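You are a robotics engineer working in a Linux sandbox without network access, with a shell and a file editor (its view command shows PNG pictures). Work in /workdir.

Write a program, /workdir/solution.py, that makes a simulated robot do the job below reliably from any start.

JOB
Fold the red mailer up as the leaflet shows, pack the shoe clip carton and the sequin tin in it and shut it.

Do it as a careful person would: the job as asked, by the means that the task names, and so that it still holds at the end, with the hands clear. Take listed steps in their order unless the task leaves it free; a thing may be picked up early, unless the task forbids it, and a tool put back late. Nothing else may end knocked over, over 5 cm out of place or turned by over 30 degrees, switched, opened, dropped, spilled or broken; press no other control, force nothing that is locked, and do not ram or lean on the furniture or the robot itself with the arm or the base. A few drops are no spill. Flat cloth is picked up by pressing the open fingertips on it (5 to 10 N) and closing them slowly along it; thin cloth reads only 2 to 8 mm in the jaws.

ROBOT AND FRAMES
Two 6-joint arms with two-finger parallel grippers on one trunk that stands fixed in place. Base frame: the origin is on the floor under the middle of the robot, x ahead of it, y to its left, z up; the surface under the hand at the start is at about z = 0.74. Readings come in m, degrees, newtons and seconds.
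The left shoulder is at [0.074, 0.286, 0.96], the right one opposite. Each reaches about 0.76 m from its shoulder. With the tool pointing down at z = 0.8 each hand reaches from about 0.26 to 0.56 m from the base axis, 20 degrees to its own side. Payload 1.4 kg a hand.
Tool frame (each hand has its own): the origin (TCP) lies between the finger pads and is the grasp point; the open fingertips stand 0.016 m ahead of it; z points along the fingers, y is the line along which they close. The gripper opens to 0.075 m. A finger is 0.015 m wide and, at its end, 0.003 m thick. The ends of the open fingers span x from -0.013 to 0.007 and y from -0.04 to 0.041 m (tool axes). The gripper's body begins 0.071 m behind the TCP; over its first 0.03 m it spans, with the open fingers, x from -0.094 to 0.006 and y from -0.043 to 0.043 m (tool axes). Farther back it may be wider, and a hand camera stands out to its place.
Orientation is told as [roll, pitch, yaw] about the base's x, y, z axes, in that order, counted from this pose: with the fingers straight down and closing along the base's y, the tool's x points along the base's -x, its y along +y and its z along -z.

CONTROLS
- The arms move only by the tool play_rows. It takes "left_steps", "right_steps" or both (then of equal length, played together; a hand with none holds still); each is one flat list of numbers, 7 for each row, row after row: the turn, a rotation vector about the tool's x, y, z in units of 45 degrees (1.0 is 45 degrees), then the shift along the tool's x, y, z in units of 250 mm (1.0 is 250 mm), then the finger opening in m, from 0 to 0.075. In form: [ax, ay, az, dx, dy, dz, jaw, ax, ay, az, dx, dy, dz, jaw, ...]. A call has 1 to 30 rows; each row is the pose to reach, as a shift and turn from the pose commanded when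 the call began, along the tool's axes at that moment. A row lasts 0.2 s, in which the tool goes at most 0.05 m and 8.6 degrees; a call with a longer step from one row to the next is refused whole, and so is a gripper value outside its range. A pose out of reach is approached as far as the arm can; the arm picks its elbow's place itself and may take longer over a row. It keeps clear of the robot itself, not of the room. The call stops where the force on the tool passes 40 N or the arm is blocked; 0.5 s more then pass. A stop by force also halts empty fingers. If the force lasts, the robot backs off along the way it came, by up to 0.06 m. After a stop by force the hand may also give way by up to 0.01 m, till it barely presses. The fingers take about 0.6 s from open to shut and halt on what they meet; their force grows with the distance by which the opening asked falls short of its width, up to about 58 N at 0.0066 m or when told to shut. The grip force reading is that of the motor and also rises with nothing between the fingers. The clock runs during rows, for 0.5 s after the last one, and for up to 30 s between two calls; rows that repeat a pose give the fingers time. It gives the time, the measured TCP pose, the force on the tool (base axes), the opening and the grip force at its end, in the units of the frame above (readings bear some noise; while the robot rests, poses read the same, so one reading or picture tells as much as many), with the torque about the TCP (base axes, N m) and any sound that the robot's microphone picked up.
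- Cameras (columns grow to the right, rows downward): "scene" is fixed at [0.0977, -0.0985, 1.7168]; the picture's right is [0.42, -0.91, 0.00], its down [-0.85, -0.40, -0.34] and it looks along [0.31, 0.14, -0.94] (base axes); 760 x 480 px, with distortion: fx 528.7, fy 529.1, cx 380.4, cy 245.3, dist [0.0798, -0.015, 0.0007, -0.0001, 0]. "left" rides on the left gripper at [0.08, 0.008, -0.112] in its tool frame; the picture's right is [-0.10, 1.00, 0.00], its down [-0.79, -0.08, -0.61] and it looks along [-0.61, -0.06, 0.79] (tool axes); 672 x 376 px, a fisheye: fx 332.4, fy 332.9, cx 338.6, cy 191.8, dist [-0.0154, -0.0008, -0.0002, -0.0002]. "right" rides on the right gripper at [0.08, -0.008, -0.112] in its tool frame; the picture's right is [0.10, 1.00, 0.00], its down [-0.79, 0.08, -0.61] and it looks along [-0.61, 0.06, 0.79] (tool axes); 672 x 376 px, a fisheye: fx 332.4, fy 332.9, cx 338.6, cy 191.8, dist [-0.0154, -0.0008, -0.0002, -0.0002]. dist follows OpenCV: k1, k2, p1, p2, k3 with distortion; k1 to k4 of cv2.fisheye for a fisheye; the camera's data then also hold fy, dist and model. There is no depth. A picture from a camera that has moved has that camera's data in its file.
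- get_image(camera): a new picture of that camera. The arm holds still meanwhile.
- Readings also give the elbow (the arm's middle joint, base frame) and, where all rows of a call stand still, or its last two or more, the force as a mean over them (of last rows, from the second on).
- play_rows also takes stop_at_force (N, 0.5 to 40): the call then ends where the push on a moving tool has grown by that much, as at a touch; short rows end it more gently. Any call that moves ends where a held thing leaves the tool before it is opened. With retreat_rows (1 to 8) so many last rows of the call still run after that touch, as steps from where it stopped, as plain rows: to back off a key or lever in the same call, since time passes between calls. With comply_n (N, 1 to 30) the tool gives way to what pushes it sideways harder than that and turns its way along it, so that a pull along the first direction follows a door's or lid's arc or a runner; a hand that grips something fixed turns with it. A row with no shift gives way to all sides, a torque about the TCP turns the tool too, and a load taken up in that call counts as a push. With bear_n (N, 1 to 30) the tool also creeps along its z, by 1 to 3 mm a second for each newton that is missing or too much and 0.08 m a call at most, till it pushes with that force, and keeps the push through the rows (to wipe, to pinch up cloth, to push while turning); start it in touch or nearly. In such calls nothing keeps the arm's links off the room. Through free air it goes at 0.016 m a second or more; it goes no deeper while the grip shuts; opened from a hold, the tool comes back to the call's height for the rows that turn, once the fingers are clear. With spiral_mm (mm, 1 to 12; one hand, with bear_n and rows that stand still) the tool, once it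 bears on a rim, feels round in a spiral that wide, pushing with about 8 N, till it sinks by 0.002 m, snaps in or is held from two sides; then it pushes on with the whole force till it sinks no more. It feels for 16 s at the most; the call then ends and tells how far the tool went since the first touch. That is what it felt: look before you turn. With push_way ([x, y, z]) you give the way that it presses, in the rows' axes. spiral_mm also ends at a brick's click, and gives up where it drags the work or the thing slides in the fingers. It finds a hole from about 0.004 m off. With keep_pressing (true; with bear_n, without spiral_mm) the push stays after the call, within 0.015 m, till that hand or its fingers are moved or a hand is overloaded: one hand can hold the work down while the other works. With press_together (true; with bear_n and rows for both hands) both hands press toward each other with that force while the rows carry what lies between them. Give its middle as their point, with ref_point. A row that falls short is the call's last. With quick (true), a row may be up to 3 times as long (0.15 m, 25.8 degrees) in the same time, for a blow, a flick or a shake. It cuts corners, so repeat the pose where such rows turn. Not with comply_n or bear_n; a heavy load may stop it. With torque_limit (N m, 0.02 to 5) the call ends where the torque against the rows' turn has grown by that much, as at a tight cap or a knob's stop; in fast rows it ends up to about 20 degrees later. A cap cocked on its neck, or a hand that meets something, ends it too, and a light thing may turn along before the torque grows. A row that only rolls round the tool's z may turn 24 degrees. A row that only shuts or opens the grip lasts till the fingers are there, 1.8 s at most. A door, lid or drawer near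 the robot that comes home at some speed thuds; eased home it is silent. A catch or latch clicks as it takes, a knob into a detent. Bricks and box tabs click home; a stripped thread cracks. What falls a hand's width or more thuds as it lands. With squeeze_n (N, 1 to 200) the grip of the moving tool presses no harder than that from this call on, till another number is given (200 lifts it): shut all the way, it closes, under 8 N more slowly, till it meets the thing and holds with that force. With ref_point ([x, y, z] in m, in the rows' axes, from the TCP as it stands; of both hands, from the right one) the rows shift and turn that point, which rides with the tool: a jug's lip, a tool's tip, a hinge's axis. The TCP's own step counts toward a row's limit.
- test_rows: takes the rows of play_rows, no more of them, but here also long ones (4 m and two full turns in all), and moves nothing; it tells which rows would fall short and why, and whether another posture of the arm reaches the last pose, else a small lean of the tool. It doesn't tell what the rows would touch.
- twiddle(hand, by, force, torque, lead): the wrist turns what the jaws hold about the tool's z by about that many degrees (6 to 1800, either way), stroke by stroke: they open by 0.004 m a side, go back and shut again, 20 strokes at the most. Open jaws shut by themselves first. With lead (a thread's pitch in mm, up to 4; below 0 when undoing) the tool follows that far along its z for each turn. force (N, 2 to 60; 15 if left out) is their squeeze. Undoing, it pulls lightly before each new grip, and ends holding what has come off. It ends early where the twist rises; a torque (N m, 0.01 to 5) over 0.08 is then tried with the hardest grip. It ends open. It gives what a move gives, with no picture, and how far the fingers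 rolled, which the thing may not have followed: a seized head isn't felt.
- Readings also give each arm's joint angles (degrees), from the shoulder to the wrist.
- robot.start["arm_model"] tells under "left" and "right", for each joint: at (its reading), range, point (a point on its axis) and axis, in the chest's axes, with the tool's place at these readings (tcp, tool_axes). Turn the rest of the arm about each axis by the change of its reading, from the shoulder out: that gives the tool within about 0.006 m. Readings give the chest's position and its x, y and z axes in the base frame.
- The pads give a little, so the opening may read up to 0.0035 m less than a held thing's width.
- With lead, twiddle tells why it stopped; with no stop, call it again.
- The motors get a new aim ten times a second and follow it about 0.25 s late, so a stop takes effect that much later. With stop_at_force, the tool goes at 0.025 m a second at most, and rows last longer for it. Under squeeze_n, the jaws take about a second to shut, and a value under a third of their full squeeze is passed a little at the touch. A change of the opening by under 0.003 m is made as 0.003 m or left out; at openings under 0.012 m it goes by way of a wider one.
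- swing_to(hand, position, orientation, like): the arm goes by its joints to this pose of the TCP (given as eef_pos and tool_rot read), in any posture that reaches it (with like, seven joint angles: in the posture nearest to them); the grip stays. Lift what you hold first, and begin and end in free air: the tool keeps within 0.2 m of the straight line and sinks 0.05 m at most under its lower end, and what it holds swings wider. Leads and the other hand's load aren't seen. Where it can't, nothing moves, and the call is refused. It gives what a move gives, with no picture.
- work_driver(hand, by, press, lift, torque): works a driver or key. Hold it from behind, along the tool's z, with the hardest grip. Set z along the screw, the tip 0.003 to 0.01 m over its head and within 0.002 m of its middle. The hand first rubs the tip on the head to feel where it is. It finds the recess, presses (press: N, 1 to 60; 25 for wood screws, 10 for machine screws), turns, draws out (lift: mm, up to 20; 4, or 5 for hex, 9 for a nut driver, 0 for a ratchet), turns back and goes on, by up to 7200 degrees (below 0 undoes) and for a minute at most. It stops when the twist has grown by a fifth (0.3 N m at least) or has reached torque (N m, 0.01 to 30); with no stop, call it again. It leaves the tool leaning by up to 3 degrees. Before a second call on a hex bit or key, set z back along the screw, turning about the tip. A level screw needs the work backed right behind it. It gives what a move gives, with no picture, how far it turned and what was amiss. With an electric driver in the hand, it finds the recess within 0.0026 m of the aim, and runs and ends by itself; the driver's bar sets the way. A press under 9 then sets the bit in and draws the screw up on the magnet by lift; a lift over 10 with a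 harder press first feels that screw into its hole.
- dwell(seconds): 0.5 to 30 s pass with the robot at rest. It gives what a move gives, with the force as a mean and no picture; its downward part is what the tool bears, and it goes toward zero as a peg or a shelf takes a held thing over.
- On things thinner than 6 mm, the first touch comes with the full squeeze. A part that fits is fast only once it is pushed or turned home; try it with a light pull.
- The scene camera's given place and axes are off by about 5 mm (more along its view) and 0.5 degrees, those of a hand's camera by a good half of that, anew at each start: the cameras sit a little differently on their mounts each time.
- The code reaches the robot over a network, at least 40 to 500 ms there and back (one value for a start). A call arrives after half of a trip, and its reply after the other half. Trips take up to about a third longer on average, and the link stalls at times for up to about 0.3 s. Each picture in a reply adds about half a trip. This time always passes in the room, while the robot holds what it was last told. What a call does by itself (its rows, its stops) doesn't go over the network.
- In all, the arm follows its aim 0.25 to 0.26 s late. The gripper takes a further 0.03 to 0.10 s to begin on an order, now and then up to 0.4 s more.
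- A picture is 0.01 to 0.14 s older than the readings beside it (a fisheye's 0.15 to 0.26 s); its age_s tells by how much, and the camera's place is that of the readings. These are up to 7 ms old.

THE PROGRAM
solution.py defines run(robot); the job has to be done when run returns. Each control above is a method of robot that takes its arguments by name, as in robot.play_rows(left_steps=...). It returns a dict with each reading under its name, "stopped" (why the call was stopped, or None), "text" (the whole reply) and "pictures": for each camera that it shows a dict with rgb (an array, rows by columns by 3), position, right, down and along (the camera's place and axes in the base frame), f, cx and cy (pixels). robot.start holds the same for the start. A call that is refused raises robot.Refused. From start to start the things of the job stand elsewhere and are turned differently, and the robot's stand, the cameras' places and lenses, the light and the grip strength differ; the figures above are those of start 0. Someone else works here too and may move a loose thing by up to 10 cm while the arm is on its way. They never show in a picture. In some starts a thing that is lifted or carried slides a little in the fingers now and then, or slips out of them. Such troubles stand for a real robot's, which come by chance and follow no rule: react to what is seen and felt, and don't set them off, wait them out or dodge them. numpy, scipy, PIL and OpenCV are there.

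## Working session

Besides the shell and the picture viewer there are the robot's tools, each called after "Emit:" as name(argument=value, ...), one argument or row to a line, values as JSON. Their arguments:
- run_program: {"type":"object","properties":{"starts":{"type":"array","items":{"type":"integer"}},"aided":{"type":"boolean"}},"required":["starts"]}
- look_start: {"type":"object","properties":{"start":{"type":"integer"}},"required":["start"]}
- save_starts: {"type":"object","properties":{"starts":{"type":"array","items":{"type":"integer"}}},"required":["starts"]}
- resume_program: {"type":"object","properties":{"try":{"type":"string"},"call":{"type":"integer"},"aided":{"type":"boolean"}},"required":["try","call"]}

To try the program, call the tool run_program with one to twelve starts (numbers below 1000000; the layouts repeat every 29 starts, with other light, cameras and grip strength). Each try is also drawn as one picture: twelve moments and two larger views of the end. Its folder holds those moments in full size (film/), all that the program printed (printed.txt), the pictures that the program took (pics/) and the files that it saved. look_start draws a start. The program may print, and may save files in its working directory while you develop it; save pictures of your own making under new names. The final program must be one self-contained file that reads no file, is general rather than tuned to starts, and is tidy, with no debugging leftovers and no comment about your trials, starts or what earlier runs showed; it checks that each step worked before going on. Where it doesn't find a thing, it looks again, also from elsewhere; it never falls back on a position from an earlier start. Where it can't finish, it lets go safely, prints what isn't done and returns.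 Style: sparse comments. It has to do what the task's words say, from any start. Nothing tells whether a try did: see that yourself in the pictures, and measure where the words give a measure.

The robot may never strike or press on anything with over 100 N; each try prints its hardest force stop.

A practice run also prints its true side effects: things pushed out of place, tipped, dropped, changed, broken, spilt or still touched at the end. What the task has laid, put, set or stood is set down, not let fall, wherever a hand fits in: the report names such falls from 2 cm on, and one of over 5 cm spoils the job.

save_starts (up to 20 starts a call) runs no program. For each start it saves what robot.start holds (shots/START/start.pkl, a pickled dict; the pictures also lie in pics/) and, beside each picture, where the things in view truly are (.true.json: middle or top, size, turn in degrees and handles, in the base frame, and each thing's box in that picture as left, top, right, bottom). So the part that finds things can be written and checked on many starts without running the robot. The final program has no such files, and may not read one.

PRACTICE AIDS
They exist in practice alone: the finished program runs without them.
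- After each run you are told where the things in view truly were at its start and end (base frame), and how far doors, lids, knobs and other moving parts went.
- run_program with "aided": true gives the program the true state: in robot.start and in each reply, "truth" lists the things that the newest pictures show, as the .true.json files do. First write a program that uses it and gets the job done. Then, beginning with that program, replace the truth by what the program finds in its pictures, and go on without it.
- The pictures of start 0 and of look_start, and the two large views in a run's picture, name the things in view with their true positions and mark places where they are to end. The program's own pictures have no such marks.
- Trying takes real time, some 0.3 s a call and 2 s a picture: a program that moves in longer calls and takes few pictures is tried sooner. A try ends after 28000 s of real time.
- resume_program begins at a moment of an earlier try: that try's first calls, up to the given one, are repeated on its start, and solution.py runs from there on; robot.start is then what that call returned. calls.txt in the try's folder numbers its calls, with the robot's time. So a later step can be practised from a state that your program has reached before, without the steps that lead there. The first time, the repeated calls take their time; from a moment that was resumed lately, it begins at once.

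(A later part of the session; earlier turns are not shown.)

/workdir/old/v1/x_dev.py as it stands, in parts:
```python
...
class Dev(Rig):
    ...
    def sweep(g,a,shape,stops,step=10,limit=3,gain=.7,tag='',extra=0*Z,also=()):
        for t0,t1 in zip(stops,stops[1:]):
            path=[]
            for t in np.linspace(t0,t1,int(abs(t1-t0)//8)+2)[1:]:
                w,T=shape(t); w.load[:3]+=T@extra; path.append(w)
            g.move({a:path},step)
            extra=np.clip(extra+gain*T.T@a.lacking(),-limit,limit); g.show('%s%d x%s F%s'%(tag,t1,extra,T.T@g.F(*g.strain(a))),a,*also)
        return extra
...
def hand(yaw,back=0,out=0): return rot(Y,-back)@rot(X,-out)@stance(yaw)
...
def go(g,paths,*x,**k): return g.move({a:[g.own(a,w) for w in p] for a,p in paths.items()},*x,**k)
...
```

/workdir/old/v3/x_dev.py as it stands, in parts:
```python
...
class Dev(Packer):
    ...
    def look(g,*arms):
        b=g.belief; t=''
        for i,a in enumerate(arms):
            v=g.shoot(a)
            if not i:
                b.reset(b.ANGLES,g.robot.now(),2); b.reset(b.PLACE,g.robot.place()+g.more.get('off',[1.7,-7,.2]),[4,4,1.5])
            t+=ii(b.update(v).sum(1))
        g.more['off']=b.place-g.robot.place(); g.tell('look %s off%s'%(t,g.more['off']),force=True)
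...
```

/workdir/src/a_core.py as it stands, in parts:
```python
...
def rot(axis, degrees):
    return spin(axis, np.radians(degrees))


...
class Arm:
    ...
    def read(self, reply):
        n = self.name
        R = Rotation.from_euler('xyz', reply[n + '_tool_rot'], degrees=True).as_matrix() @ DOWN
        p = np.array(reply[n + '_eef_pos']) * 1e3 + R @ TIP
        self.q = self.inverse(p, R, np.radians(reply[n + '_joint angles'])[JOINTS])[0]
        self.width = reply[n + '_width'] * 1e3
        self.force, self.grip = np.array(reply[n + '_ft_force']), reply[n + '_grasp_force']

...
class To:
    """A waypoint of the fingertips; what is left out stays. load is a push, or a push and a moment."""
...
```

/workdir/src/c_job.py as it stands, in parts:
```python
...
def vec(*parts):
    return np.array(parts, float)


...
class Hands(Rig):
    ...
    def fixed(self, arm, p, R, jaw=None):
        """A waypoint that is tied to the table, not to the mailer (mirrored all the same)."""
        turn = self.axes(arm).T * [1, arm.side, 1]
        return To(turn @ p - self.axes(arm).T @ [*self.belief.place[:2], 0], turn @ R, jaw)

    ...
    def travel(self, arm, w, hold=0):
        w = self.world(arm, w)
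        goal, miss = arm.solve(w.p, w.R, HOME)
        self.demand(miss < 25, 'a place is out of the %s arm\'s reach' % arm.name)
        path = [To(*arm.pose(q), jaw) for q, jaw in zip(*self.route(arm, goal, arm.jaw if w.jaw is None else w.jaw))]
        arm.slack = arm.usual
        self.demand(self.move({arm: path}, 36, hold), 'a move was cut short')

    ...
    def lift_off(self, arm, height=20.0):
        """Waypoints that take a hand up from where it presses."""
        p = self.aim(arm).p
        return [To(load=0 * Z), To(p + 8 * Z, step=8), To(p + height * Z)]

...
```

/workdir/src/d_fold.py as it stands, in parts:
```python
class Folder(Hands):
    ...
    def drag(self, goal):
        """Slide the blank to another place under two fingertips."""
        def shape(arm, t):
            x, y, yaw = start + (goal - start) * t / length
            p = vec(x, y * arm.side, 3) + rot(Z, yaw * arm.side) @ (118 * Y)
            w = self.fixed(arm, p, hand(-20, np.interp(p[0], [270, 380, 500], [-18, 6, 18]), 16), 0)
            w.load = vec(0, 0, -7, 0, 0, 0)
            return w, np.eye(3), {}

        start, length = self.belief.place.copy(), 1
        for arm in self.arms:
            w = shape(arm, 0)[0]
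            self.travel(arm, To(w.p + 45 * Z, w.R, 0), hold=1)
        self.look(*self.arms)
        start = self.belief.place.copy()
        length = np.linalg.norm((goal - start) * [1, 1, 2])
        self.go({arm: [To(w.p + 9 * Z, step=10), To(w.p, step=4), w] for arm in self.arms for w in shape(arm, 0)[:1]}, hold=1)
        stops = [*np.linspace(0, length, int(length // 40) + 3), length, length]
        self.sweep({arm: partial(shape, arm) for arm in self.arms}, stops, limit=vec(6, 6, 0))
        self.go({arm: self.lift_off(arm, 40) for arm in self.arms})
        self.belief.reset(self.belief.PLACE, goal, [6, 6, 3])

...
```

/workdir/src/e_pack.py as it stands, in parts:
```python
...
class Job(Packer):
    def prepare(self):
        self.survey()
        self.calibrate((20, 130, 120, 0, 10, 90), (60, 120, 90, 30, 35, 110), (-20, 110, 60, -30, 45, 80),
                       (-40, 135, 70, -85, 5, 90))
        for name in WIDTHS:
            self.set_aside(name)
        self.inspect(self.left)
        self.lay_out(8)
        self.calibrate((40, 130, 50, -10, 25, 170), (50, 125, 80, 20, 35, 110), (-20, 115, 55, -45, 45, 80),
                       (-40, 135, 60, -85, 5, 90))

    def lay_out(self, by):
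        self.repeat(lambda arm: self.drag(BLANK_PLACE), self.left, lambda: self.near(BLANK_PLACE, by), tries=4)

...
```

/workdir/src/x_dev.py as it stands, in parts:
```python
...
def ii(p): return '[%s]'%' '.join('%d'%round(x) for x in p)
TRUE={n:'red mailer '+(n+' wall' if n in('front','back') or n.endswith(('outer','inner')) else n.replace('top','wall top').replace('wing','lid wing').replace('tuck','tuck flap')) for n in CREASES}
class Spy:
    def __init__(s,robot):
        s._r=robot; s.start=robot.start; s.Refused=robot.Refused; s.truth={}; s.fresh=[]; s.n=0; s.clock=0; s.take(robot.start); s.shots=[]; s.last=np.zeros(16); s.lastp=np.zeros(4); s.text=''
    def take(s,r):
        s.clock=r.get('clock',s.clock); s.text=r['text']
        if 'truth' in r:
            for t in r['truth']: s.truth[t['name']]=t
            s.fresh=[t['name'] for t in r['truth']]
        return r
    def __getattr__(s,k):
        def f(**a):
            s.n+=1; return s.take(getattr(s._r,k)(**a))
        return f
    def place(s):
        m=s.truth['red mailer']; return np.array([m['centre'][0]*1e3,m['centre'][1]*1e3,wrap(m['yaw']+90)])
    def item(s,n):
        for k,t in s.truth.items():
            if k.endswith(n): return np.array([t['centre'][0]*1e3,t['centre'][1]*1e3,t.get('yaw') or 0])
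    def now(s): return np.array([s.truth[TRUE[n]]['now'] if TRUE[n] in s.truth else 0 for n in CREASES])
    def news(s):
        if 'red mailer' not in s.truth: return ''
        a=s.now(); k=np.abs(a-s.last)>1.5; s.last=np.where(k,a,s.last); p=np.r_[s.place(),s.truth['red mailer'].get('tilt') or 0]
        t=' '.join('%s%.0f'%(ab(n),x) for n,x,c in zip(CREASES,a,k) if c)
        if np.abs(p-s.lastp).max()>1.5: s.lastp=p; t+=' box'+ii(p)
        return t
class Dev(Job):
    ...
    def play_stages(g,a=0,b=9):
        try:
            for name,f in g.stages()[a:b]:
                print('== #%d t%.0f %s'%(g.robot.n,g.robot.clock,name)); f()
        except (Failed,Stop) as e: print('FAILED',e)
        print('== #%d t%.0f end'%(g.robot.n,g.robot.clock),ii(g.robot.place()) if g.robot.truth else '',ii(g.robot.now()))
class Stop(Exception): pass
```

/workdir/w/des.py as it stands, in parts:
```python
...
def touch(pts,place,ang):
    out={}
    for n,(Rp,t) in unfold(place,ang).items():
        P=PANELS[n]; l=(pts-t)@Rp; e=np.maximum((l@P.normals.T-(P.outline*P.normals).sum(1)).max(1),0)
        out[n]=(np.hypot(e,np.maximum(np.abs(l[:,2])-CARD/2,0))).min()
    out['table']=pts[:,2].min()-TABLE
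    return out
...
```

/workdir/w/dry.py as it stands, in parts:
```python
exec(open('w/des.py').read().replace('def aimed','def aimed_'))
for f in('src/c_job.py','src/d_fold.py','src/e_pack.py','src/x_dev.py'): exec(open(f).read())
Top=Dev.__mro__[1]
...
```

Emit:
run_program(
  starts=[4,1],
  aided=true,
)

```text
start 4: the program ran to its end; ended at 168 s after 103 calls; force stops 0; side effects: none; picture: runs/075_start4/film.png
truly, at the start (base frame, m): red mailer middle [0.475, -0.055, 0.741], turned -51.0 degrees; shoe clip carton middle [0.548, -0.405, 0.748], turned -132.0 degrees; red mailer inside top [0.479, -0.052, 0.743], turned -51.0 degrees; sequin tin middle [0.507, 0.264, 0.748], turned -60.0 degrees; red mailer left inner wall middle [0.36, 0.087, 0.741], turned to -0.0 degrees (shut 90.0, open 0.0); red mailer left wall top middle [0.38, 0.063, 0.741], turned to -0.0 degrees (shut 90.0, open 0.0); red mailer front wall middle [0.413, -0.105, 0.741], turned to 0.0 degrees (shut 90.0, open 0.0); red mailer left outer wall middle [0.401, 0.037, 0.741], turned to -0.0 degrees (shut 90.0, open 0.0); red mailer left front ear middle [0.346, -0.021, 0.741], turned to -0.0 degrees (shut 90.0, open 0.0); red mailer right front ear middle [0.481, -0.188, 0.741], turned to -0.0 degrees (shut 90.0, open 0.0); red mailer left back ear middle [0.47, 0.079, 0.741], turned to 0.0 degrees (shut 90.0, open 0.0); red mailer right outer wall middle [0.55, -0.146, 0.741], turned to -0.0 degrees (shut 90.0, open 0.0); red mailer left lid wing middle [0.538, 0.123, 0.741], turned to 0.0 degrees (shut 90.0, open 0.0); red mailer right wall top middle [0.57, -0.172, 0.741], turned to -0.0 degrees (shut 90.0, open 0.0); red mailer back wall middle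 [0.539, -0.003, 0.741], turned to -0.0 degrees (shut 90.0, open 0.0); red mailer right inner wall middle [0.591, -0.197, 0.741], turned to -0.0 degrees (shut 90.0, open 0.0)
truly, at the end (base frame, m): red mailer middle [0.398, -0.005, 0.742], turned -71.0 degrees; shoe clip carton middle [0.409, -0.383, 0.748], turned -140.0 degrees; red mailer inside top [0.402, -0.003, 0.743], turned -71.0 degrees; sequin tin middle [0.411, 0.387, 0.748], turned -30.0 degrees; red mailer right front ear middle [0.357, -0.132, 0.742], turned to 0.1 degrees (shut 90.0, open 0.0); red mailer left wall top middle [0.349, 0.138, 0.742], turned to 0.3 degrees (shut 90.0, open 0.0); red mailer left outer wall middle [0.36, 0.107, 0.742], turned to -0.0 degrees (shut 90.0, open 0.0); red mailer left inner wall middle [0.339, 0.168, 0.742], turned to -0.0 degrees (shut 90.0, open 0.0); red mailer right outer wall middle [0.436, -0.116, 0.742], turned to -0.0 degrees (shut 90.0, open 0.0); red mailer left back ear middle [0.439, 0.123, 0.742], turned to 0.0 degrees (shut 90.0, open 0.0); red mailer right wall top middle [0.447, -0.148, 0.742], turned to 0.2 degrees (shut 90.0, open 0.0); red mailer left front ear middle [0.288, 0.071, 0.742], turned to 0.0 degrees (shut 90.0, open 0.0); red mailer right inner wall middle [0.457, -0.178, 0.742], turned to -0.0 degrees (shut 90.0, open 0.0); red mailer front wall middle [0.322, -0.031, 0.742], turned to 0.1 degrees (shut 90.0, open 0.0); red mailer right back ear middle [0.508, -0.081, 0.742], turned to 0.0 degrees (shut 90.0, open 0.0); red mailer left lid wing middle [0.518, 0.14, 0.742], turned to 0.0 degrees (shut 90.0, open 0.0)
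truly, parts that move: red mailer left inner wall turns from 90 (shut) to 0 (open) degrees: -0 at the start, -0 to -0 on the way, -0 at the end; red mailer left wall top turns from 90 (shut) to 0 (open) degrees: -0 at the start, -0 to 0.3 on the way, 0.3 at the end; red mailer front wall turns from 90 (shut) to 0 (open) degrees: 0 at the start, 0 to 0.1 on the way, 0.1 at the end; red mailer left outer wall turns from 90 (shut) to 0 (open) degrees: -0 at the start, -0 to -0 on the way, -0 at the end; red mailer left front ear turns from 90 (shut) to 0 (open) degrees: -0 at the start, -0 to -0 on the way, 0 at the end; red mailer right front ear turns from 90 (shut) to 0 (open) degrees: -0 at the start, -0 to 0.1 on the way, 0.1 at the end; red mailer left back ear turns from 90 (shut) to 0 (open) degrees: 0 at the start, 0 to 0 on the way, 0 at the end; red mailer right outer wall turns from 90 (shut) to 0 (open) degrees: -0 at the start, -0 to -0 on the way, -0 at the end
== #0 t0 laying the blank out
#3 survey l[-60 240 200]e[1 1 0] r[-60 240 200]e[1 -1 1] |  box[475 -55 39 0] 
#19 calibrated [([-0.1,  0.1, -0. ,  1.6,  0.9, -2. ]), ([-0.2, -0.1, -0.3,  0.9, -0.6,  3.2])]  off[-0.6  0.9  0.1]  |  
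#22 find spot l carton 0.07 [334 154 278] err[-214 559 50]
#23 find spot r carton 0.15 [550 -410 225] err[2 -5 -3]
#24 find spot s carton 0.73 [550 -408 225] err[2 -3 -3]
#26 take spot r carton 0.80 [548 -406 228] err[0 -1 0]
#36 set_down spot r carton 0.79 [408 -385 220] err[-1 -2 0]
#39 find spot l tin 0.74 [508 262 0] err[1 -2 0]
#40 find spot r tin 0.55 [504 258 0] err[-3 -6 0]
#42 take spot l tin 0.80 [506 260 0] err[-1 -4 0]
#53 set_down spot l tin 0.81 [410 385 0] err[-1 -2 0]
#58 inspect see0.96 t1  off[-0.8  0.5  0.2]  |  
#62 drag see0.88 t1  off[-1.4  0.4  0.2]  |  
#64 drag l[5 141 3]e[0 -14 1] r[-18 94 3]e[11 13 3] |  box[468 -51 37 0] 
#65 drag l[9 162 3]e[0 -6 1] r[-36 69 3]e[3 7 3] |  box[444 -38 31 0] 
#66 drag l[13 183 3]e[1 -3 1] r[-54 44 3]e[4 6 2] |  box[425 -24 26 0] 
#67 drag l[17 202 3]e[0 1 0] r[-72 17 3]e[2 2 2] |  box[404 -11 22 0] 
#69 drag l[17 202 3]e[-1 4 0] r[-72 17 3]e[-1 -3 2] |  box[400 -9 21 0] 
#75 inspect see0.93 t1  off[-3.   2.5 -0.2]  |  
#79 drag see0.88 t0  off[-3.1  2.7 -0.1]  |  
#83 drag l[8 125 3]e[-4 -3 0] r[-8 111 3]e[6 3 2] |  box[399 -7 20 0] 
#84 drag l[8 125 3]e[-2 -1 0] r[-8 111 3]e[4 1 2] |  box[398 -5 19 0] 
#90 inspect see0.94 t1  off[-3.   3.1 -0.3]  |  
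#103 calibrated [([ 0.3,  0.8, -0.5,  1.3,  0.8, -1.8]), ([-0.3,  0.9, -0.6,  0.9, -1. ,  3.2])]  off[-2.9  3.3 -0.4]  |  
== #103 t166 end [398 -5 19] [0 0 0 0 0 0 0 0 0 0 0 0 0 0 0 0]

start 1: the program ran to its end; ended at 210 s after 133 calls; force stops 0; side effects: none; picture: runs/075_start1/film.png
truly, at the start (base frame, m): red mailer middle [0.305, 0.02, 0.741], turned -104.0 degrees; shoe clip carton middle [0.412, -0.326, 0.748], turned 68.0 degrees; red mailer inside top [0.309, 0.019, 0.743], turned -104.0 degrees; sequin tin middle [0.393, 0.295, 0.748], turned -112.0 degrees; red mailer right back ear middle [0.357, -0.103, 0.741], turned to 0.0 degrees (shut 90.0, open 0.0); red mailer right outer wall middle [0.277, -0.094, 0.741], turned to -0.0 degrees (shut 90.0, open 0.0); red mailer right wall top middle [0.269, -0.126, 0.741], turned to -0.0 degrees (shut 90.0, open 0.0); red mailer right inner wall middle [0.261, -0.157, 0.741], turned to -0.0 degrees (shut 90.0, open 0.0); red mailer right lid wing middle [0.437, -0.114, 0.741], turned to 0.0 degrees (shut 90.0, open 0.0); red mailer right front ear middle [0.202, -0.065, 0.741], turned to -0.0 degrees (shut 90.0, open 0.0); red mailer back wall middle [0.384, 0.001, 0.741], turned to -0.0 degrees (shut 90.0, open 0.0); red mailer lid middle [0.461, -0.018, 0.741], turned to -0.0 degrees (shut 90.0, open 0.0); red mailer front wall middle [0.227, 0.039, 0.741], turned to 0.0 degrees (shut 90.0, open 0.0); red mailer tuck flap middle [0.534, -0.036, 0.741], turned to -0.0 degrees (shut 90.0, open 0.0); red mailer left back ear middle [0.408, 0.106, 0.741], turned to 0.0 degrees (shut 90.0, open 0.0); red mailer left outer wall middle [0.333, 0.135, 0.741], turned to -0.0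 degrees (shut 90.0, open 0.0)
truly, at the end (base frame, m): red mailer middle [0.384, -0.001, 0.742], turned -76.0 degrees; shoe clip carton middle [0.399, -0.392, 0.748], turned 39.0 degrees; red mailer inside top [0.388, 0.0, 0.743], turned -76.0 degrees; sequin tin middle [0.405, 0.382, 0.748], turned -83.0 degrees; red mailer right front ear middle [0.332, -0.125, 0.742], turned to 0.0 degrees (shut 90.0, open 0.0); red mailer left wall top middle [0.347, 0.145, 0.742], turned to 0.3 degrees (shut 90.0, open 0.0); red mailer left outer wall middle [0.355, 0.113, 0.741], turned to -0.0 degrees (shut 90.0, open 0.0); red mailer left inner wall middle [0.34, 0.176, 0.742], turned to -0.0 degrees (shut 90.0, open 0.0); red mailer right outer wall middle [0.412, -0.116, 0.741], turned to -0.0 degrees (shut 90.0, open 0.0); red mailer right wall top middle [0.42, -0.148, 0.742], turned to 0.5 degrees (shut 90.0, open 0.0); red mailer left front ear middle [0.281, 0.084, 0.742], turned to 0.1 degrees (shut 90.0, open 0.0); red mailer left back ear middle [0.435, 0.122, 0.742], turned to 0.1 degrees (shut 90.0, open 0.0); red mailer right inner wall middle [0.428, -0.179, 0.742], turned to -0.0 degrees (shut 90.0, open 0.0); red mailer front wall middle [0.305, -0.021, 0.742], turned to 0.1 degrees (shut 90.0, open 0.0); red mailer right back ear middle [0.487, -0.086, 0.742], turned to 0.1 degrees (shut 90.0, open 0.0); red mailer back wall middle [0.462, 0.018, 0.742], turned to 0.0 degrees (shut 90.0, open 0.0)
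truly, parts that move: red mailer right back ear turns from 90 (shut) to 0 (open) degrees: 0 at the start, 0 to 0.1 on the way, 0.1 at the end; red mailer right outer wall turns from 90 (shut) to 0 (open) degrees: -0 at the start, -0 to 0.1 on the way, -0 at the end; red mailer right wall top turns from 90 (shut) to 0 (open) degrees: -0 at the start, -0 to 0.5 on the way, 0.5 at the end; red mailer right inner wall turns from 90 (shut) to 0 (open) degrees: -0 at the start, -0 to -0 on the way, -0 at the end; red mailer right lid wing turns from 90 (shut) to 0 (open) degrees: 0 at the start, 0 to 0.1 on the way, 0.1 at the end; red mailer right front ear turns from 90 (shut) to 0 (open) degrees: -0 at the start, -0 to -0 on the way, 0 at the end; red mailer back wall turns from 90 (shut) to 0 (open) degrees: -0 at the start, -0 to -0 on the way, 0 at the end; red mailer lid turns from 90 (shut) to 0 (open) degrees: -0 at the start, -0 to -0 on the way, -0 at the end
== #0 t0 laying the blank out
#3 survey l[-60 240 200]e[-2 -4 -2] r[-60 240 200]e[2 -1 1] |  box[305 20 -14 0] 
#19 calibrated [([-0.1,  0.1, -0.1,  0.2,  0.2, -2. ]), ([ 0.2,  0.2,  0.7,  4.9, -0.7, -1.8])]  off[2.6 4.8 0.4]  |  
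#22 find spot l carton 0.55 [416 -322 68] err[4 4 0]
#23 find spot r carton 0.81 [418 -322 68] err[6 4 0]
#25 take spot r carton 0.86 [418 -318 68] err[6 8 0]
#36 set_down spot r carton 0.88 [406 -385 40] err[7 7 1]
#39 find spot l tin 0.83 [396 300 0] err[3 5 0]
#40 find spot r tin 0.59 [394 298 0] err[1 3 0]
#42 take spot l tin 0.82 [396 298 0] err[3 3 0]
#53 set_down spot l tin 0.84 [408 387 0] err[3 5 0]
#58 inspect see0.96 t1  off[2.2 5.2 0.4]  |  
#62 drag see0.91 t1  off[1.5 4.8 0.4]  |  
#64 drag l[7 116 3]e[-6 1 0] r[38 118 3]e[-23 4 5] |  box[309 18 -12 0] 
#65 drag l[14 112 3]e[-8 2 0] r[77 116 3]e[-21 9 4] |  box[326 12 -6 0] 
#66 drag l[22 106 3]e[-10 5 0] r[114 111 3]e[-21 10 3] |  box[343 8 0 0] 
#67 drag l[31 98 3]e[-5 3 1] r[151 105 3]e[23 -8 6] |  box[381 1 13 0] 
#68 drag l[31 98 3]e[-4 2 1] r[151 105 3]e[28 -11 6] |  box[384 1 14 0] 
#69 drag l[31 98 3]e[-4 2 1] r[151 105 3]e[26 -10 6] |  
#70 drag l[31 98 43]e[2 0 1] r[151 105 43]e[6 3 1] |  box[382 0 13 0] 
#75 inspect see0.96 t1  off[5.3 3.8 0.5]  |  
#79 drag see0.90 t1  off[4.7 3.5 0.5]  |  
#82 drag l[-1 113 3]e[1 5 1] r[14 123 3]e[-11 -2 3] |  
#83 drag l[-1 113 3]e[1 5 1] r[14 123 3]e[-11 -2 3] |  
#84 drag l[-1 113 3]e[1 5 1] r[14 123 3]e[-11 -1 3] |  
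#90 inspect see0.95 t1  off[ 5.8  4.  -0. ]  |  
#94 drag see0.90 t0  off[ 5.4  3.6 -0.1]  |  
#97 drag l[-2 114 3]e[1 6 1] r[11 122 3]e[-10 -1 4] |  
#98 drag l[-2 114 3]e[1 5 1] r[11 122 3]e[-10 -1 4] |  
#99 drag l[-2 114 3]e[1 5 1] r[11 122 3]e[-10 0 3] |  
#105 inspect see0.96 t1  off[6.7 3.6 0.2]  |  
#109 drag see0.89 t0  off[6.1 3.3 0.1]  |  
#115 drag l[-2 114 43]e[0 -2 1] r[10 121 43]e[2 1 1] |  box[384 -1 14 0] 
#120 inspect see0.96 t1  off[6.5 3.  0.4]  |  
#133 calibrated [([-0.2,  0.6, -0.6,  0.4, -0. , -1.9]), ([ 0.5,  0.2,  0.3,  5.1, -0.5, -1.7])]  off[6.2 2.9 0.4]  |  
== #133 t209 end [384 -1 14] [0 0 0 0 0 0 0 0 0 0 0 0 0 0 0 0]
```

```bash
cd /workdir && python - <<'EOF'
s=open('src/d_fold.py').read()
a=s.index("        def shape(arm, t):\n            x, y, yaw = start"); b=s.index("        self.go({arm: self.lift_off(arm, 40) for arm in self.arms})")
s=s[:a]+'''        def touch(arm, place):
            p = vec(place[0], place[1] * arm.side, 3) + rot(Z, place[2] * arm.side) @ (118 * Y)
            return self.fixed(arm, p, hand(-20, np.interp(p[0], [270, 380, 500], [-18, 6, 18]), 16), 0)

        def shape(arm, t):
            w, way = touch(arm, start + (goal - start) * t / length), touch(arm, goal).p - touch(arm, start).p
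            return To(w.p, w.R, 0, 2.4 * way / max(np.linalg.norm(way), 10) - 6 * Z), np.eye(3), {}

        for arm in self.arms:
            w = touch(arm, self.belief.place)
            self.travel(arm, To(w.p + 45 * Z, w.R, 0), hold=1)
        self.look(*self.arms)
        start = self.belief.place.copy()
        length = np.linalg.norm((goal - start) * [1, 1, 2])
        self.go({arm: [To(w.p + 9 * Z, w.R, step=10), To(w.p, step=4), To(load=-6 * Z)]
                 for arm in self.arms for w in [touch(arm, start)]}, hold=1)
        stops = [*np.linspace(0, length, int(length // 35) + 2), length, length]
        self.sweep({arm: partial(shape, arm) for arm in self.arms}, stops, limit=vec(2.5, 2.5, 0))
'''+s[b:]
open('src/d_fold.py','w').write(s)
s=open('src/e_pack.py').read()
s=s.replace("self.lay_out(8)","self.lay_out(12)")
open('src/e_pack.py','w').write(s)
s=open('src/x_dev.py').read()
s=s.replace("class Spy:","""_print=print
def print(*a,**k):
    if 'Dry' in globals() or 'samples' in globals() or globals().get('LOUD'): return _print(*a,**k)
    with open('log.txt','a') as f: _print(*a,file=f,**k)
class Spy:""")
s=s.replace("""        except (Failed,Stop) as e: print('FAILED',e)
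""","""        except (Failed,Stop) as e: print('FAILED',e); _print('FAILED',name,e)
        _print(g.robot.n,ii(g.robot.now()))
""")
open('src/x_dev.py','w').write(s)
EOF
cat > w/e49.py <<'EOF'
def run(robot):
    g=Dev(robot); g.play_stages(0,3)
EOF
./mk w/e49.py; python w/d30.py 1 4| cut -c1-150
```

```text
== 1 [305 20 -14] {'tin': '[393 295 -112]', 'carton': '[412 -326 68]'}
  carton 0 [410 -385 40]
  tin 0 [410 385 -40]
drag:60 l tip-lo0@[0 118 3]
drag:60 r tip-ro0@[0 118 3]
drag:64 l tip-lo0@[30 103 3]
drag:64 r tip-rw0@[152 99 3]
== 4 [475 -55 39] {'tin': '[507 264 -60]', 'carton': '[548 -405 -132]'}
calibrate:34 l ext48@[70 110 130]
  route take:51 r n20 t0.1 room 52..-38..-38
  carton 15 [410 -385 40]
  tin 0 [410 385 -40]
drag:60 l tip-lo0@[0 118 3]
drag:60 r tip-ro0@[0 118 3]
drag:64 l tip-li0@[16 203 3]
drag:64 r tip-fr0@[-73 16 3]
```

Emit:
run_program(
  starts=[12,21,0,26],
  aided=true,
)

```text
start 12: the program ran to its end; ended at 451 s after 248 calls; force stops 0; side effects: mailer on the floor; picture: runs/076_start12/film.png
truly, at the start (base frame, m): red mailer middle [0.479, -0.153, 0.741], turned -113.0 degrees; shoe clip carton middle [0.482, -0.505, 0.748], turned -138.0 degrees; red mailer inside top [0.483, -0.155, 0.743], turned -113.0 degrees; sequin tin middle [0.446, 0.175, 0.748], turned -97.0 degrees; red mailer right inner wall middle [0.408, -0.322, 0.741], turned to -0.0 degrees (shut 90.0, open 0.0); red mailer right wall top middle [0.421, -0.292, 0.741], turned to -0.0 degrees (shut 90.0, open 0.0); red mailer right front ear middle [0.364, -0.221, 0.741], turned to -0.0 degrees (shut 90.0, open 0.0); red mailer right outer wall middle [0.433, -0.262, 0.741], turned to -0.0 degrees (shut 90.0, open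 0.0); napkin middle [0.691, 0.461, 0.756], its own corners [[0.827, 0.459, 0.741], [0.727, 0.419, 0.742], [0.601, 0.522, 0.741], [0.707, 0.583, 0.741]], 31% lying open
truly, at the end (base frame, m): red mailer middle [0.161, -0.479, 0.035], turned -152.0 degrees; shoe clip carton middle [0.401, -0.429, 0.748], turned 39.0 degrees; red mailer inside top [0.163, -0.483, 0.033], turned -152.0 degrees; sequin tin middle [0.407, 0.385, 0.748], turned -69.0 degrees; napkin middle [0.691, 0.461, 0.756], its own corners [[0.827, 0.459, 0.741], [0.727, 0.419, 0.742], [0.601, 0.522, 0.741], [0.707, 0.583, 0.741]], 31% lying open
truly, parts that move: red mailer right inner wall turns from 90 (shut) to 0 (open) degrees: -0 at the start, -0 to 2.7 on the way, 0.2 at the end; red mailer right wall top turns from 90 (shut) to 0 (open) degrees: -0 at the start, -0.4 to 3 on the way, 1 at the end; red mailer right front ear turns from 90 (shut) to 0 (open) degrees: -0 at the start, -56.8 to 0.1 on the way, -26.2 at the end; red mailer right outer wall turns from 90 (shut) to 0 (open) degrees: -0 at the start, -0.2 to 8.4 on the way, -0.1 at the end; red mailer front wall turns from 90 (shut) to 0 (open) degrees: 0 at the start, 0 to 154.7 on the way, 86.9 at the end; red mailer right back ear turns from 90 (shut) to 0 (open) degrees: 0 at the start, -3.1 to 7 on the way, 1.1 at the end; red mailer back wall turns from 90 (shut) to 0 (open) degrees: -0 at the start, -0 to 93.9 on the way, 41.5 at the end; red mailer left front ear turns from 90 (shut) to 0 (open) degrees: -0 at the start, -56.8 to -0 on the way, -26 at the end
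FAILED raising the front and back walls it did not work in 4 tries
248 [87 42 0 0 -26 1 0 0 0 2 -26 1 0 1 0 1]

start 21: the program ran to its end; ended at 555 s after 309 calls; force stops 0; side effects: none; picture: runs/076_start21/film.png
truly, at the start (base frame, m): red mailer middle [0.487, 0.084, 0.741], turned -110.0 degrees; shoe clip carton middle [0.501, -0.304, 0.748], turned -144.0 degrees; red mailer inside top [0.491, 0.083, 0.743], turned -110.0 degrees; sequin tin middle [0.552, 0.377, 0.748], turned -61.0 degrees; red mailer right inner wall middle [0.423, -0.087, 0.741], turned to -0.0 degrees (shut 90.0, open 0.0); red mailer right front ear middle [0.375, 0.012, 0.741], turned to -0.0 degrees (shut 90.0, open 0.0); red mailer right wall top middle [0.435, -0.057, 0.741], turned to -0.0 degrees (shut 90.0, open 0.0); red mailer right outer wall middle [0.446, -0.026, 0.741], turned to -0.0 degrees (shut 90.0, open 0.0); red mailer right back ear middle [0.524, -0.044, 0.741], turned to 0.0 degrees (shut 90.0, open 0.0); red mailer front wall middle [0.412, 0.113, 0.741], turned to 0.0 degrees (shut 90.0, open 0.0); red mailer back wall middle [0.563, 0.056, 0.741], turned to -0.0 degrees (shut 90.0, open 0.0); red mailer right lid wing middle [0.603, -0.064, 0.741], turned to 0.0 degrees (shut 90.0, open 0.0); red mailer left front ear middle [0.451, 0.213, 0.741], turned to -0.0 degrees (shut 90.0, open 0.0); red mailer lid middle [0.638, 0.028, 0.741], turned to -0.0 degrees (shut 90.0, open 0.0); red mailer left outer wall middle [0.529, 0.195, 0.741], turned to -0.0 degrees (shut 90.0, open 0.0); red mailer left back ear middle [0.6, 0.157, 0.741], turned to 0.0 degrees (shut 90.0, open 0.0)
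truly, at the end (base frame, m): red mailer middle [0.438, 0.006, 0.741], turned -90.0 degrees; shoe clip carton middle [0.408, -0.382, 0.748], turned -140.0 degrees; red mailer inside top [0.442, 0.006, 0.743], turned -90.0 degrees; sequin tin middle [0.408, 0.391, 0.748], turned -61.0 degrees; red mailer left inner wall middle [0.438, 0.188, 0.742], turned to 0.0 degrees (shut 90.0, open 0.0); red mailer right inner wall middle [0.439, -0.177, 0.742], turned to 0.4 degrees (shut 90.0, open 0.0); red mailer left wall top middle [0.438, 0.156, 0.742], turned to 0.2 degrees (shut 90.0, open 0.0); red mailer right wall top middle [0.439, -0.145, 0.742], turned to -0.2 degrees (shut 90.0, open 0.0); red mailer left outer wall middle [0.438, 0.124, 0.742], turned to 0.0 degrees (shut 90.0, open 0.0); red mailer left front ear middle [0.407, 0.093, 0.771], turned to 83.9 degrees (shut 90.0, open 0.0); red mailer right outer wall middle [0.439, -0.112, 0.742], turned to 0.4 degrees (shut 90.0, open 0.0); red mailer right front ear middle [0.407, -0.082, 0.771], turned to 84.2 degrees (shut 90.0, open 0.0); red mailer left back ear middle [0.484, 0.096, 0.777], turned to 77.0 degrees (shut 90.0, open 0.0); red mailer left lid wing middle [0.541, 0.104, 0.838], turned to 1.2 degrees (shut 90.0, open 0.0); red mailer right back ear middle [0.484, -0.083, 0.777], turned to 79.7 degrees (shut 90.0, open 0.0); red mailer right lid wing middle [0.542, -0.093, 0.838], turned to 0.8 degrees (shut 90.0, open 0.0)
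truly, parts that move: red mailer right inner wall turns from 90 (shut) to 0 (open) degrees: -0 at the start, -0 to 2.4 on the way, 0.4 at the end; red mailer right front ear turns from 90 (shut) to 0 (open) degrees: -0 at the start, -46.1 to 150.3 on the way, 84.2 at the end; red mailer right wall top turns from 90 (shut) to 0 (open) degrees: -0 at the start, -0.6 to 2.7 on the way, -0.2 at the end; red mailer right outer wall turns from 90 (shut) to 0 (open) degrees: -0 at the start, -0.5 to 5.5 on the way, 0.4 at the end; red mailer right back ear turns from 90 (shut) to 0 (open) degrees: 0 at the start, -2.1 to 143.1 on the way, 79.7 at the end; red mailer front wall turns from 90 (shut) to 0 (open) degrees: 0 at the start, 0 to 151.6 on the way, 85.6 at the end; red mailer back wall turns from 90 (shut) to 0 (open) degrees: -0 at the start, -0.7 to 136.1 on the way, 61.3 at the end; red mailer right lid wing turns from 90 (shut) to 0 (open) degrees: 0 at the start, 0 to 1.1 on the way, 0.8 at the end
309 [86 61 0 0 84 77 0 0 0 1 84 80 0 0 0 1]

start 0: the program ran to its end; ended at 470 s after 250 calls; force stops 1, the hardest at 40 N; side effects: none; picture: runs/076_start0/film.png
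truly, at the start (base frame, m): red mailer middle [0.334, -0.085, 0.741], turned -80.0 degrees; shoe clip carton middle [0.344, -0.351, 0.748], turned 165.0 degrees; red mailer inside top [0.337, -0.085, 0.743], turned -80.0 degrees; sequin tin middle [0.37, 0.195, 0.748], turned -64.0 degrees; red mailer left wall top middle [0.307, 0.063, 0.741], turned to -0.0 degrees (shut 90.0, open 0.0); red mailer left outer wall middle [0.313, 0.031, 0.741], turned to -0.0 degrees (shut 90.0, open 0.0); red mailer left front ear middle [0.237, 0.007, 0.741], turned to -0.0 degrees (shut 90.0, open 0.0); red mailer left inner wall middle [0.302, 0.095, 0.741], turned to -0.0 degrees (shut 90.0, open 0.0); red mailer left back ear middle [0.393, 0.034, 0.741], turned to 0.0 degrees (shut 90.0, open 0.0); red mailer right front ear middle [0.274, -0.205, 0.741], turned to -0.0 degrees (shut 90.0, open 0.0); red mailer right wall top middle [0.36, -0.234, 0.741], turned to -0.0 degrees (shut 90.0, open 0.0); red mailer right inner wall middle [0.365, -0.266, 0.741], turned to -0.0 degrees (shut 90.0, open 0.0); red mailer front wall middle [0.254, -0.099, 0.741], turned to 0.0 degrees (shut 90.0, open 0.0); red mailer right outer wall middle [0.354, -0.202, 0.741], turned to -0.0 degrees (shut 90.0, open 0.0); red mailer back wall middle [0.413, -0.071, 0.741], turned to -0.0 degrees (shut 90.0, open 0.0); red mailer right back ear middle [0.43, -0.178, 0.741], turned to 0.0 degrees (shut 90.0, open 0.0)
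truly, at the end (base frame, m): red mailer middle [0.361, -0.034, 0.765], turned -57.0 degrees; shoe clip carton middle [0.406, -0.383, 0.748], turned -140.0 degrees; red mailer inside top [0.364, -0.031, 0.765], turned -57.0 degrees; sequin tin middle [0.401, 0.388, 0.748], turned -34.0 degrees; red mailer right front ear middle [0.385, -0.145, 0.816], turned to -10.1 degrees (shut 90.0, open 0.0); red mailer right inner wall middle [0.46, -0.187, 0.764], turned to 0.0 degrees (shut 90.0, open 0.0); red mailer right wall top middle [0.443, -0.16, 0.765], turned to -1.6 degrees (shut 90.0, open 0.0); red mailer right outer wall middle [0.425, -0.133, 0.765], turned to -0.1 degrees (shut 90.0, open 0.0); red mailer left lid wing middle [0.437, 0.133, 0.743], turned to 3.9 degrees (shut 90.0, open 0.0); red mailer left inner wall middle [0.262, 0.12, 0.766], turned to -0.0 degrees (shut 90.0, open 0.0); red mailer left back ear middle [0.364, 0.097, 0.742], turned to 0.0 degrees (shut 90.0, open 0.0); red mailer left wall top middle [0.279, 0.093, 0.766], turned to 0.1 degrees (shut 90.0, open 0.0); red mailer front wall middle [0.33, -0.053, 0.816], turned to 82.7 degrees (shut 90.0, open 0.0); red mailer left outer wall middle [0.297, 0.065, 0.765], turned to 0.8 degrees (shut 90.0, open 0.0); red mailer right back ear middle [0.481, -0.083, 0.742], turned to -0.1 degrees (shut 90.0, open 0.0); red mailer left front ear middle [0.269, 0.034, 0.816], turned to -10.1 degrees (shut 90.0, open 0.0)
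truly, parts that move: red mailer left wall top turns from 90 (shut) to 0 (open) degrees: -0 at the start, -0 to 0.2 on the way, 0.1 at the end; red mailer left outer wall turns from 90 (shut) to 0 (open) degrees: -0 at the start, -1 to 3.6 on the way, 0.8 at the end; red mailer left front ear turns from 90 (shut) to 0 (open) degrees: -0 at the start, -25.8 to -0 on the way, -10.1 at the end; red mailer left inner wall turns from 90 (shut) to 0 (open) degrees: -0 at the start, -0 to -0 on the way, -0 at the end; red mailer left back ear turns from 90 (shut) to 0 (open) degrees: 0 at the start, 0 to 0 on the way, 0 at the end; red mailer right front ear turns from 90 (shut) to 0 (open) degrees: -0 at the start, -25.8 to 0.1 on the way, -10.1 at the end; red mailer right wall top turns from 90 (shut) to 0 (open) degrees: -0 at the start, -3 to 0.7 on the way, -1.6 at the end; red mailer right inner wall turns from 90 (shut) to 0 (open) degrees: -0 at the start, -0.7 to 0.4 on the way, 0 at the end
FAILED raising the front and back walls it did not work in 4 tries
250 [83 26 0 -1 -10 0 1 0 0 4 -10 0 0 -2 0 1]

start 26: the program ran to its end; ended at 264 s after 144 calls; force stops 0; side effects: none; picture: runs/076_start26/film.png
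truly, at the start (base frame, m): red mailer middle [0.452, -0.048, 0.741], turned -59.0 degrees; shoe clip carton middle [0.51, -0.447, 0.748], turned -150.0 degrees; red mailer inside top [0.455, -0.046, 0.743], turned -59.0 degrees; sequin tin middle [0.477, 0.259, 0.748], turned -126.0 degrees; red mailer left inner wall middle [0.358, 0.109, 0.741], turned to -0.0 degrees (shut 90.0, open 0.0); red mailer left wall top middle [0.375, 0.081, 0.741], turned to -0.0 degrees (shut 90.0, open 0.0); red mailer left outer wall middle [0.391, 0.053, 0.741], turned to -0.0 degrees (shut 90.0, open 0.0); red mailer right front ear middle [0.438, -0.182, 0.741], turned to -0.0 degrees (shut 90.0, open 0.0); red mailer left front ear middle [0.328, 0.003, 0.741], turned to -0.0 degrees (shut 90.0, open 0.0); red mailer front wall middle [0.382, -0.09, 0.741], turned to 0.0 degrees (shut 90.0, open 0.0); red mailer left back ear middle [0.465, 0.085, 0.741], turned to 0.0 degrees (shut 90.0, open 0.0); red mailer right outer wall middle [0.512, -0.15, 0.741], turned to -0.0 degrees (shut 90.0, open 0.0); red mailer right wall top middle [0.529, -0.178, 0.741], turned to -0.0 degrees (shut 90.0, open 0.0); red mailer right inner wall middle [0.545, -0.206, 0.741], turned to -0.0 degrees (shut 90.0, open 0.0); red mailer left lid wing middle [0.539, 0.118, 0.741], turned to 0.0 degrees (shut 90.0, open 0.0); red mailer back wall middle [0.521, -0.007, 0.741], turned to -0.0 degrees (shut 90.0, open 0.0)
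truly, at the end (base frame, m): red mailer middle [0.413, -0.008, 0.742], turned -68.0 degrees; shoe clip carton middle [0.409, -0.388, 0.748], turned -140.0 degrees; red mailer inside top [0.416, -0.007, 0.743], turned -68.0 degrees; sequin tin middle [0.407, 0.386, 0.748], turned -96.0 degrees; red mailer right front ear middle [0.38, -0.138, 0.742], turned to 0.0 degrees (shut 90.0, open 0.0); red mailer right inner wall middle [0.482, -0.177, 0.742], turned to -0.0 degrees (shut 90.0, open 0.0); red mailer right wall top middle [0.47, -0.148, 0.742], turned to 0.1 degrees (shut 90.0, open 0.0); red mailer right outer wall middle [0.457, -0.117, 0.742], turned to 0.0 degrees (shut 90.0, open 0.0); red mailer left inner wall middle [0.344, 0.161, 0.742], turned to -0.1 degrees (shut 90.0, open 0.0); red mailer left wall top middle [0.356, 0.132, 0.742], turned to 0.0 degrees (shut 90.0, open 0.0); red mailer left back ear middle [0.446, 0.121, 0.742], turned to 0.3 degrees (shut 90.0, open 0.0); red mailer left outer wall middle [0.368, 0.101, 0.742], turned to 0.3 degrees (shut 90.0, open 0.0); red mailer left lid wing middle [0.524, 0.144, 0.742], turned to 0.1 degrees (shut 90.0, open 0.0); red mailer front wall middle [0.338, -0.039, 0.742], turned to 0.0 degrees (shut 90.0, open 0.0); red mailer right back ear middle [0.527, -0.077, 0.742], turned to 0.1 degrees (shut 90.0, open 0.0); red mailer left front ear middle [0.298, 0.061, 0.742], turned to 0.0 degrees (shut 90.0, open 0.0)
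truly, parts that move: red mailer left inner wall turns from 90 (shut) to 0 (open) degrees: -0 at the start, -0.1 to -0 on the way, -0.1 at the end; red mailer left wall top turns from 90 (shut) to 0 (open) degrees: -0 at the start, -0 to 0.2 on the way, 0 at the end; red mailer left outer wall turns from 90 (shut) to 0 (open) degrees: -0 at the start, -0 to 0.9 on the way, 0.3 at the end; red mailer right front ear turns from 90 (shut) to 0 (open) degrees: -0 at the start, -0 to -0 on the way, 0 at the end; red mailer left front ear turns from 90 (shut) to 0 (open) degrees: -0 at the start, -0 to 0.1 on the way, 0 at the end; red mailer front wall turns from 90 (shut) to 0 (open) degrees: 0 at the start, 0 to 11.1 on the way, 0 at the end; red mailer left back ear turns from 90 (shut) to 0 (open) degrees: 0 at the start, 0 to 0.3 on the way, 0.3 at the end; red mailer right outer wall turns from 90 (shut) to 0 (open) degrees: -0 at the start, -0 to 0.6 on the way, 0 at the end
FAILED raising the front and back walls it did not work in 4 tries
144 [0 0 0 0 0 0 0 0 0 0 0 0 0 0 0 0]
```

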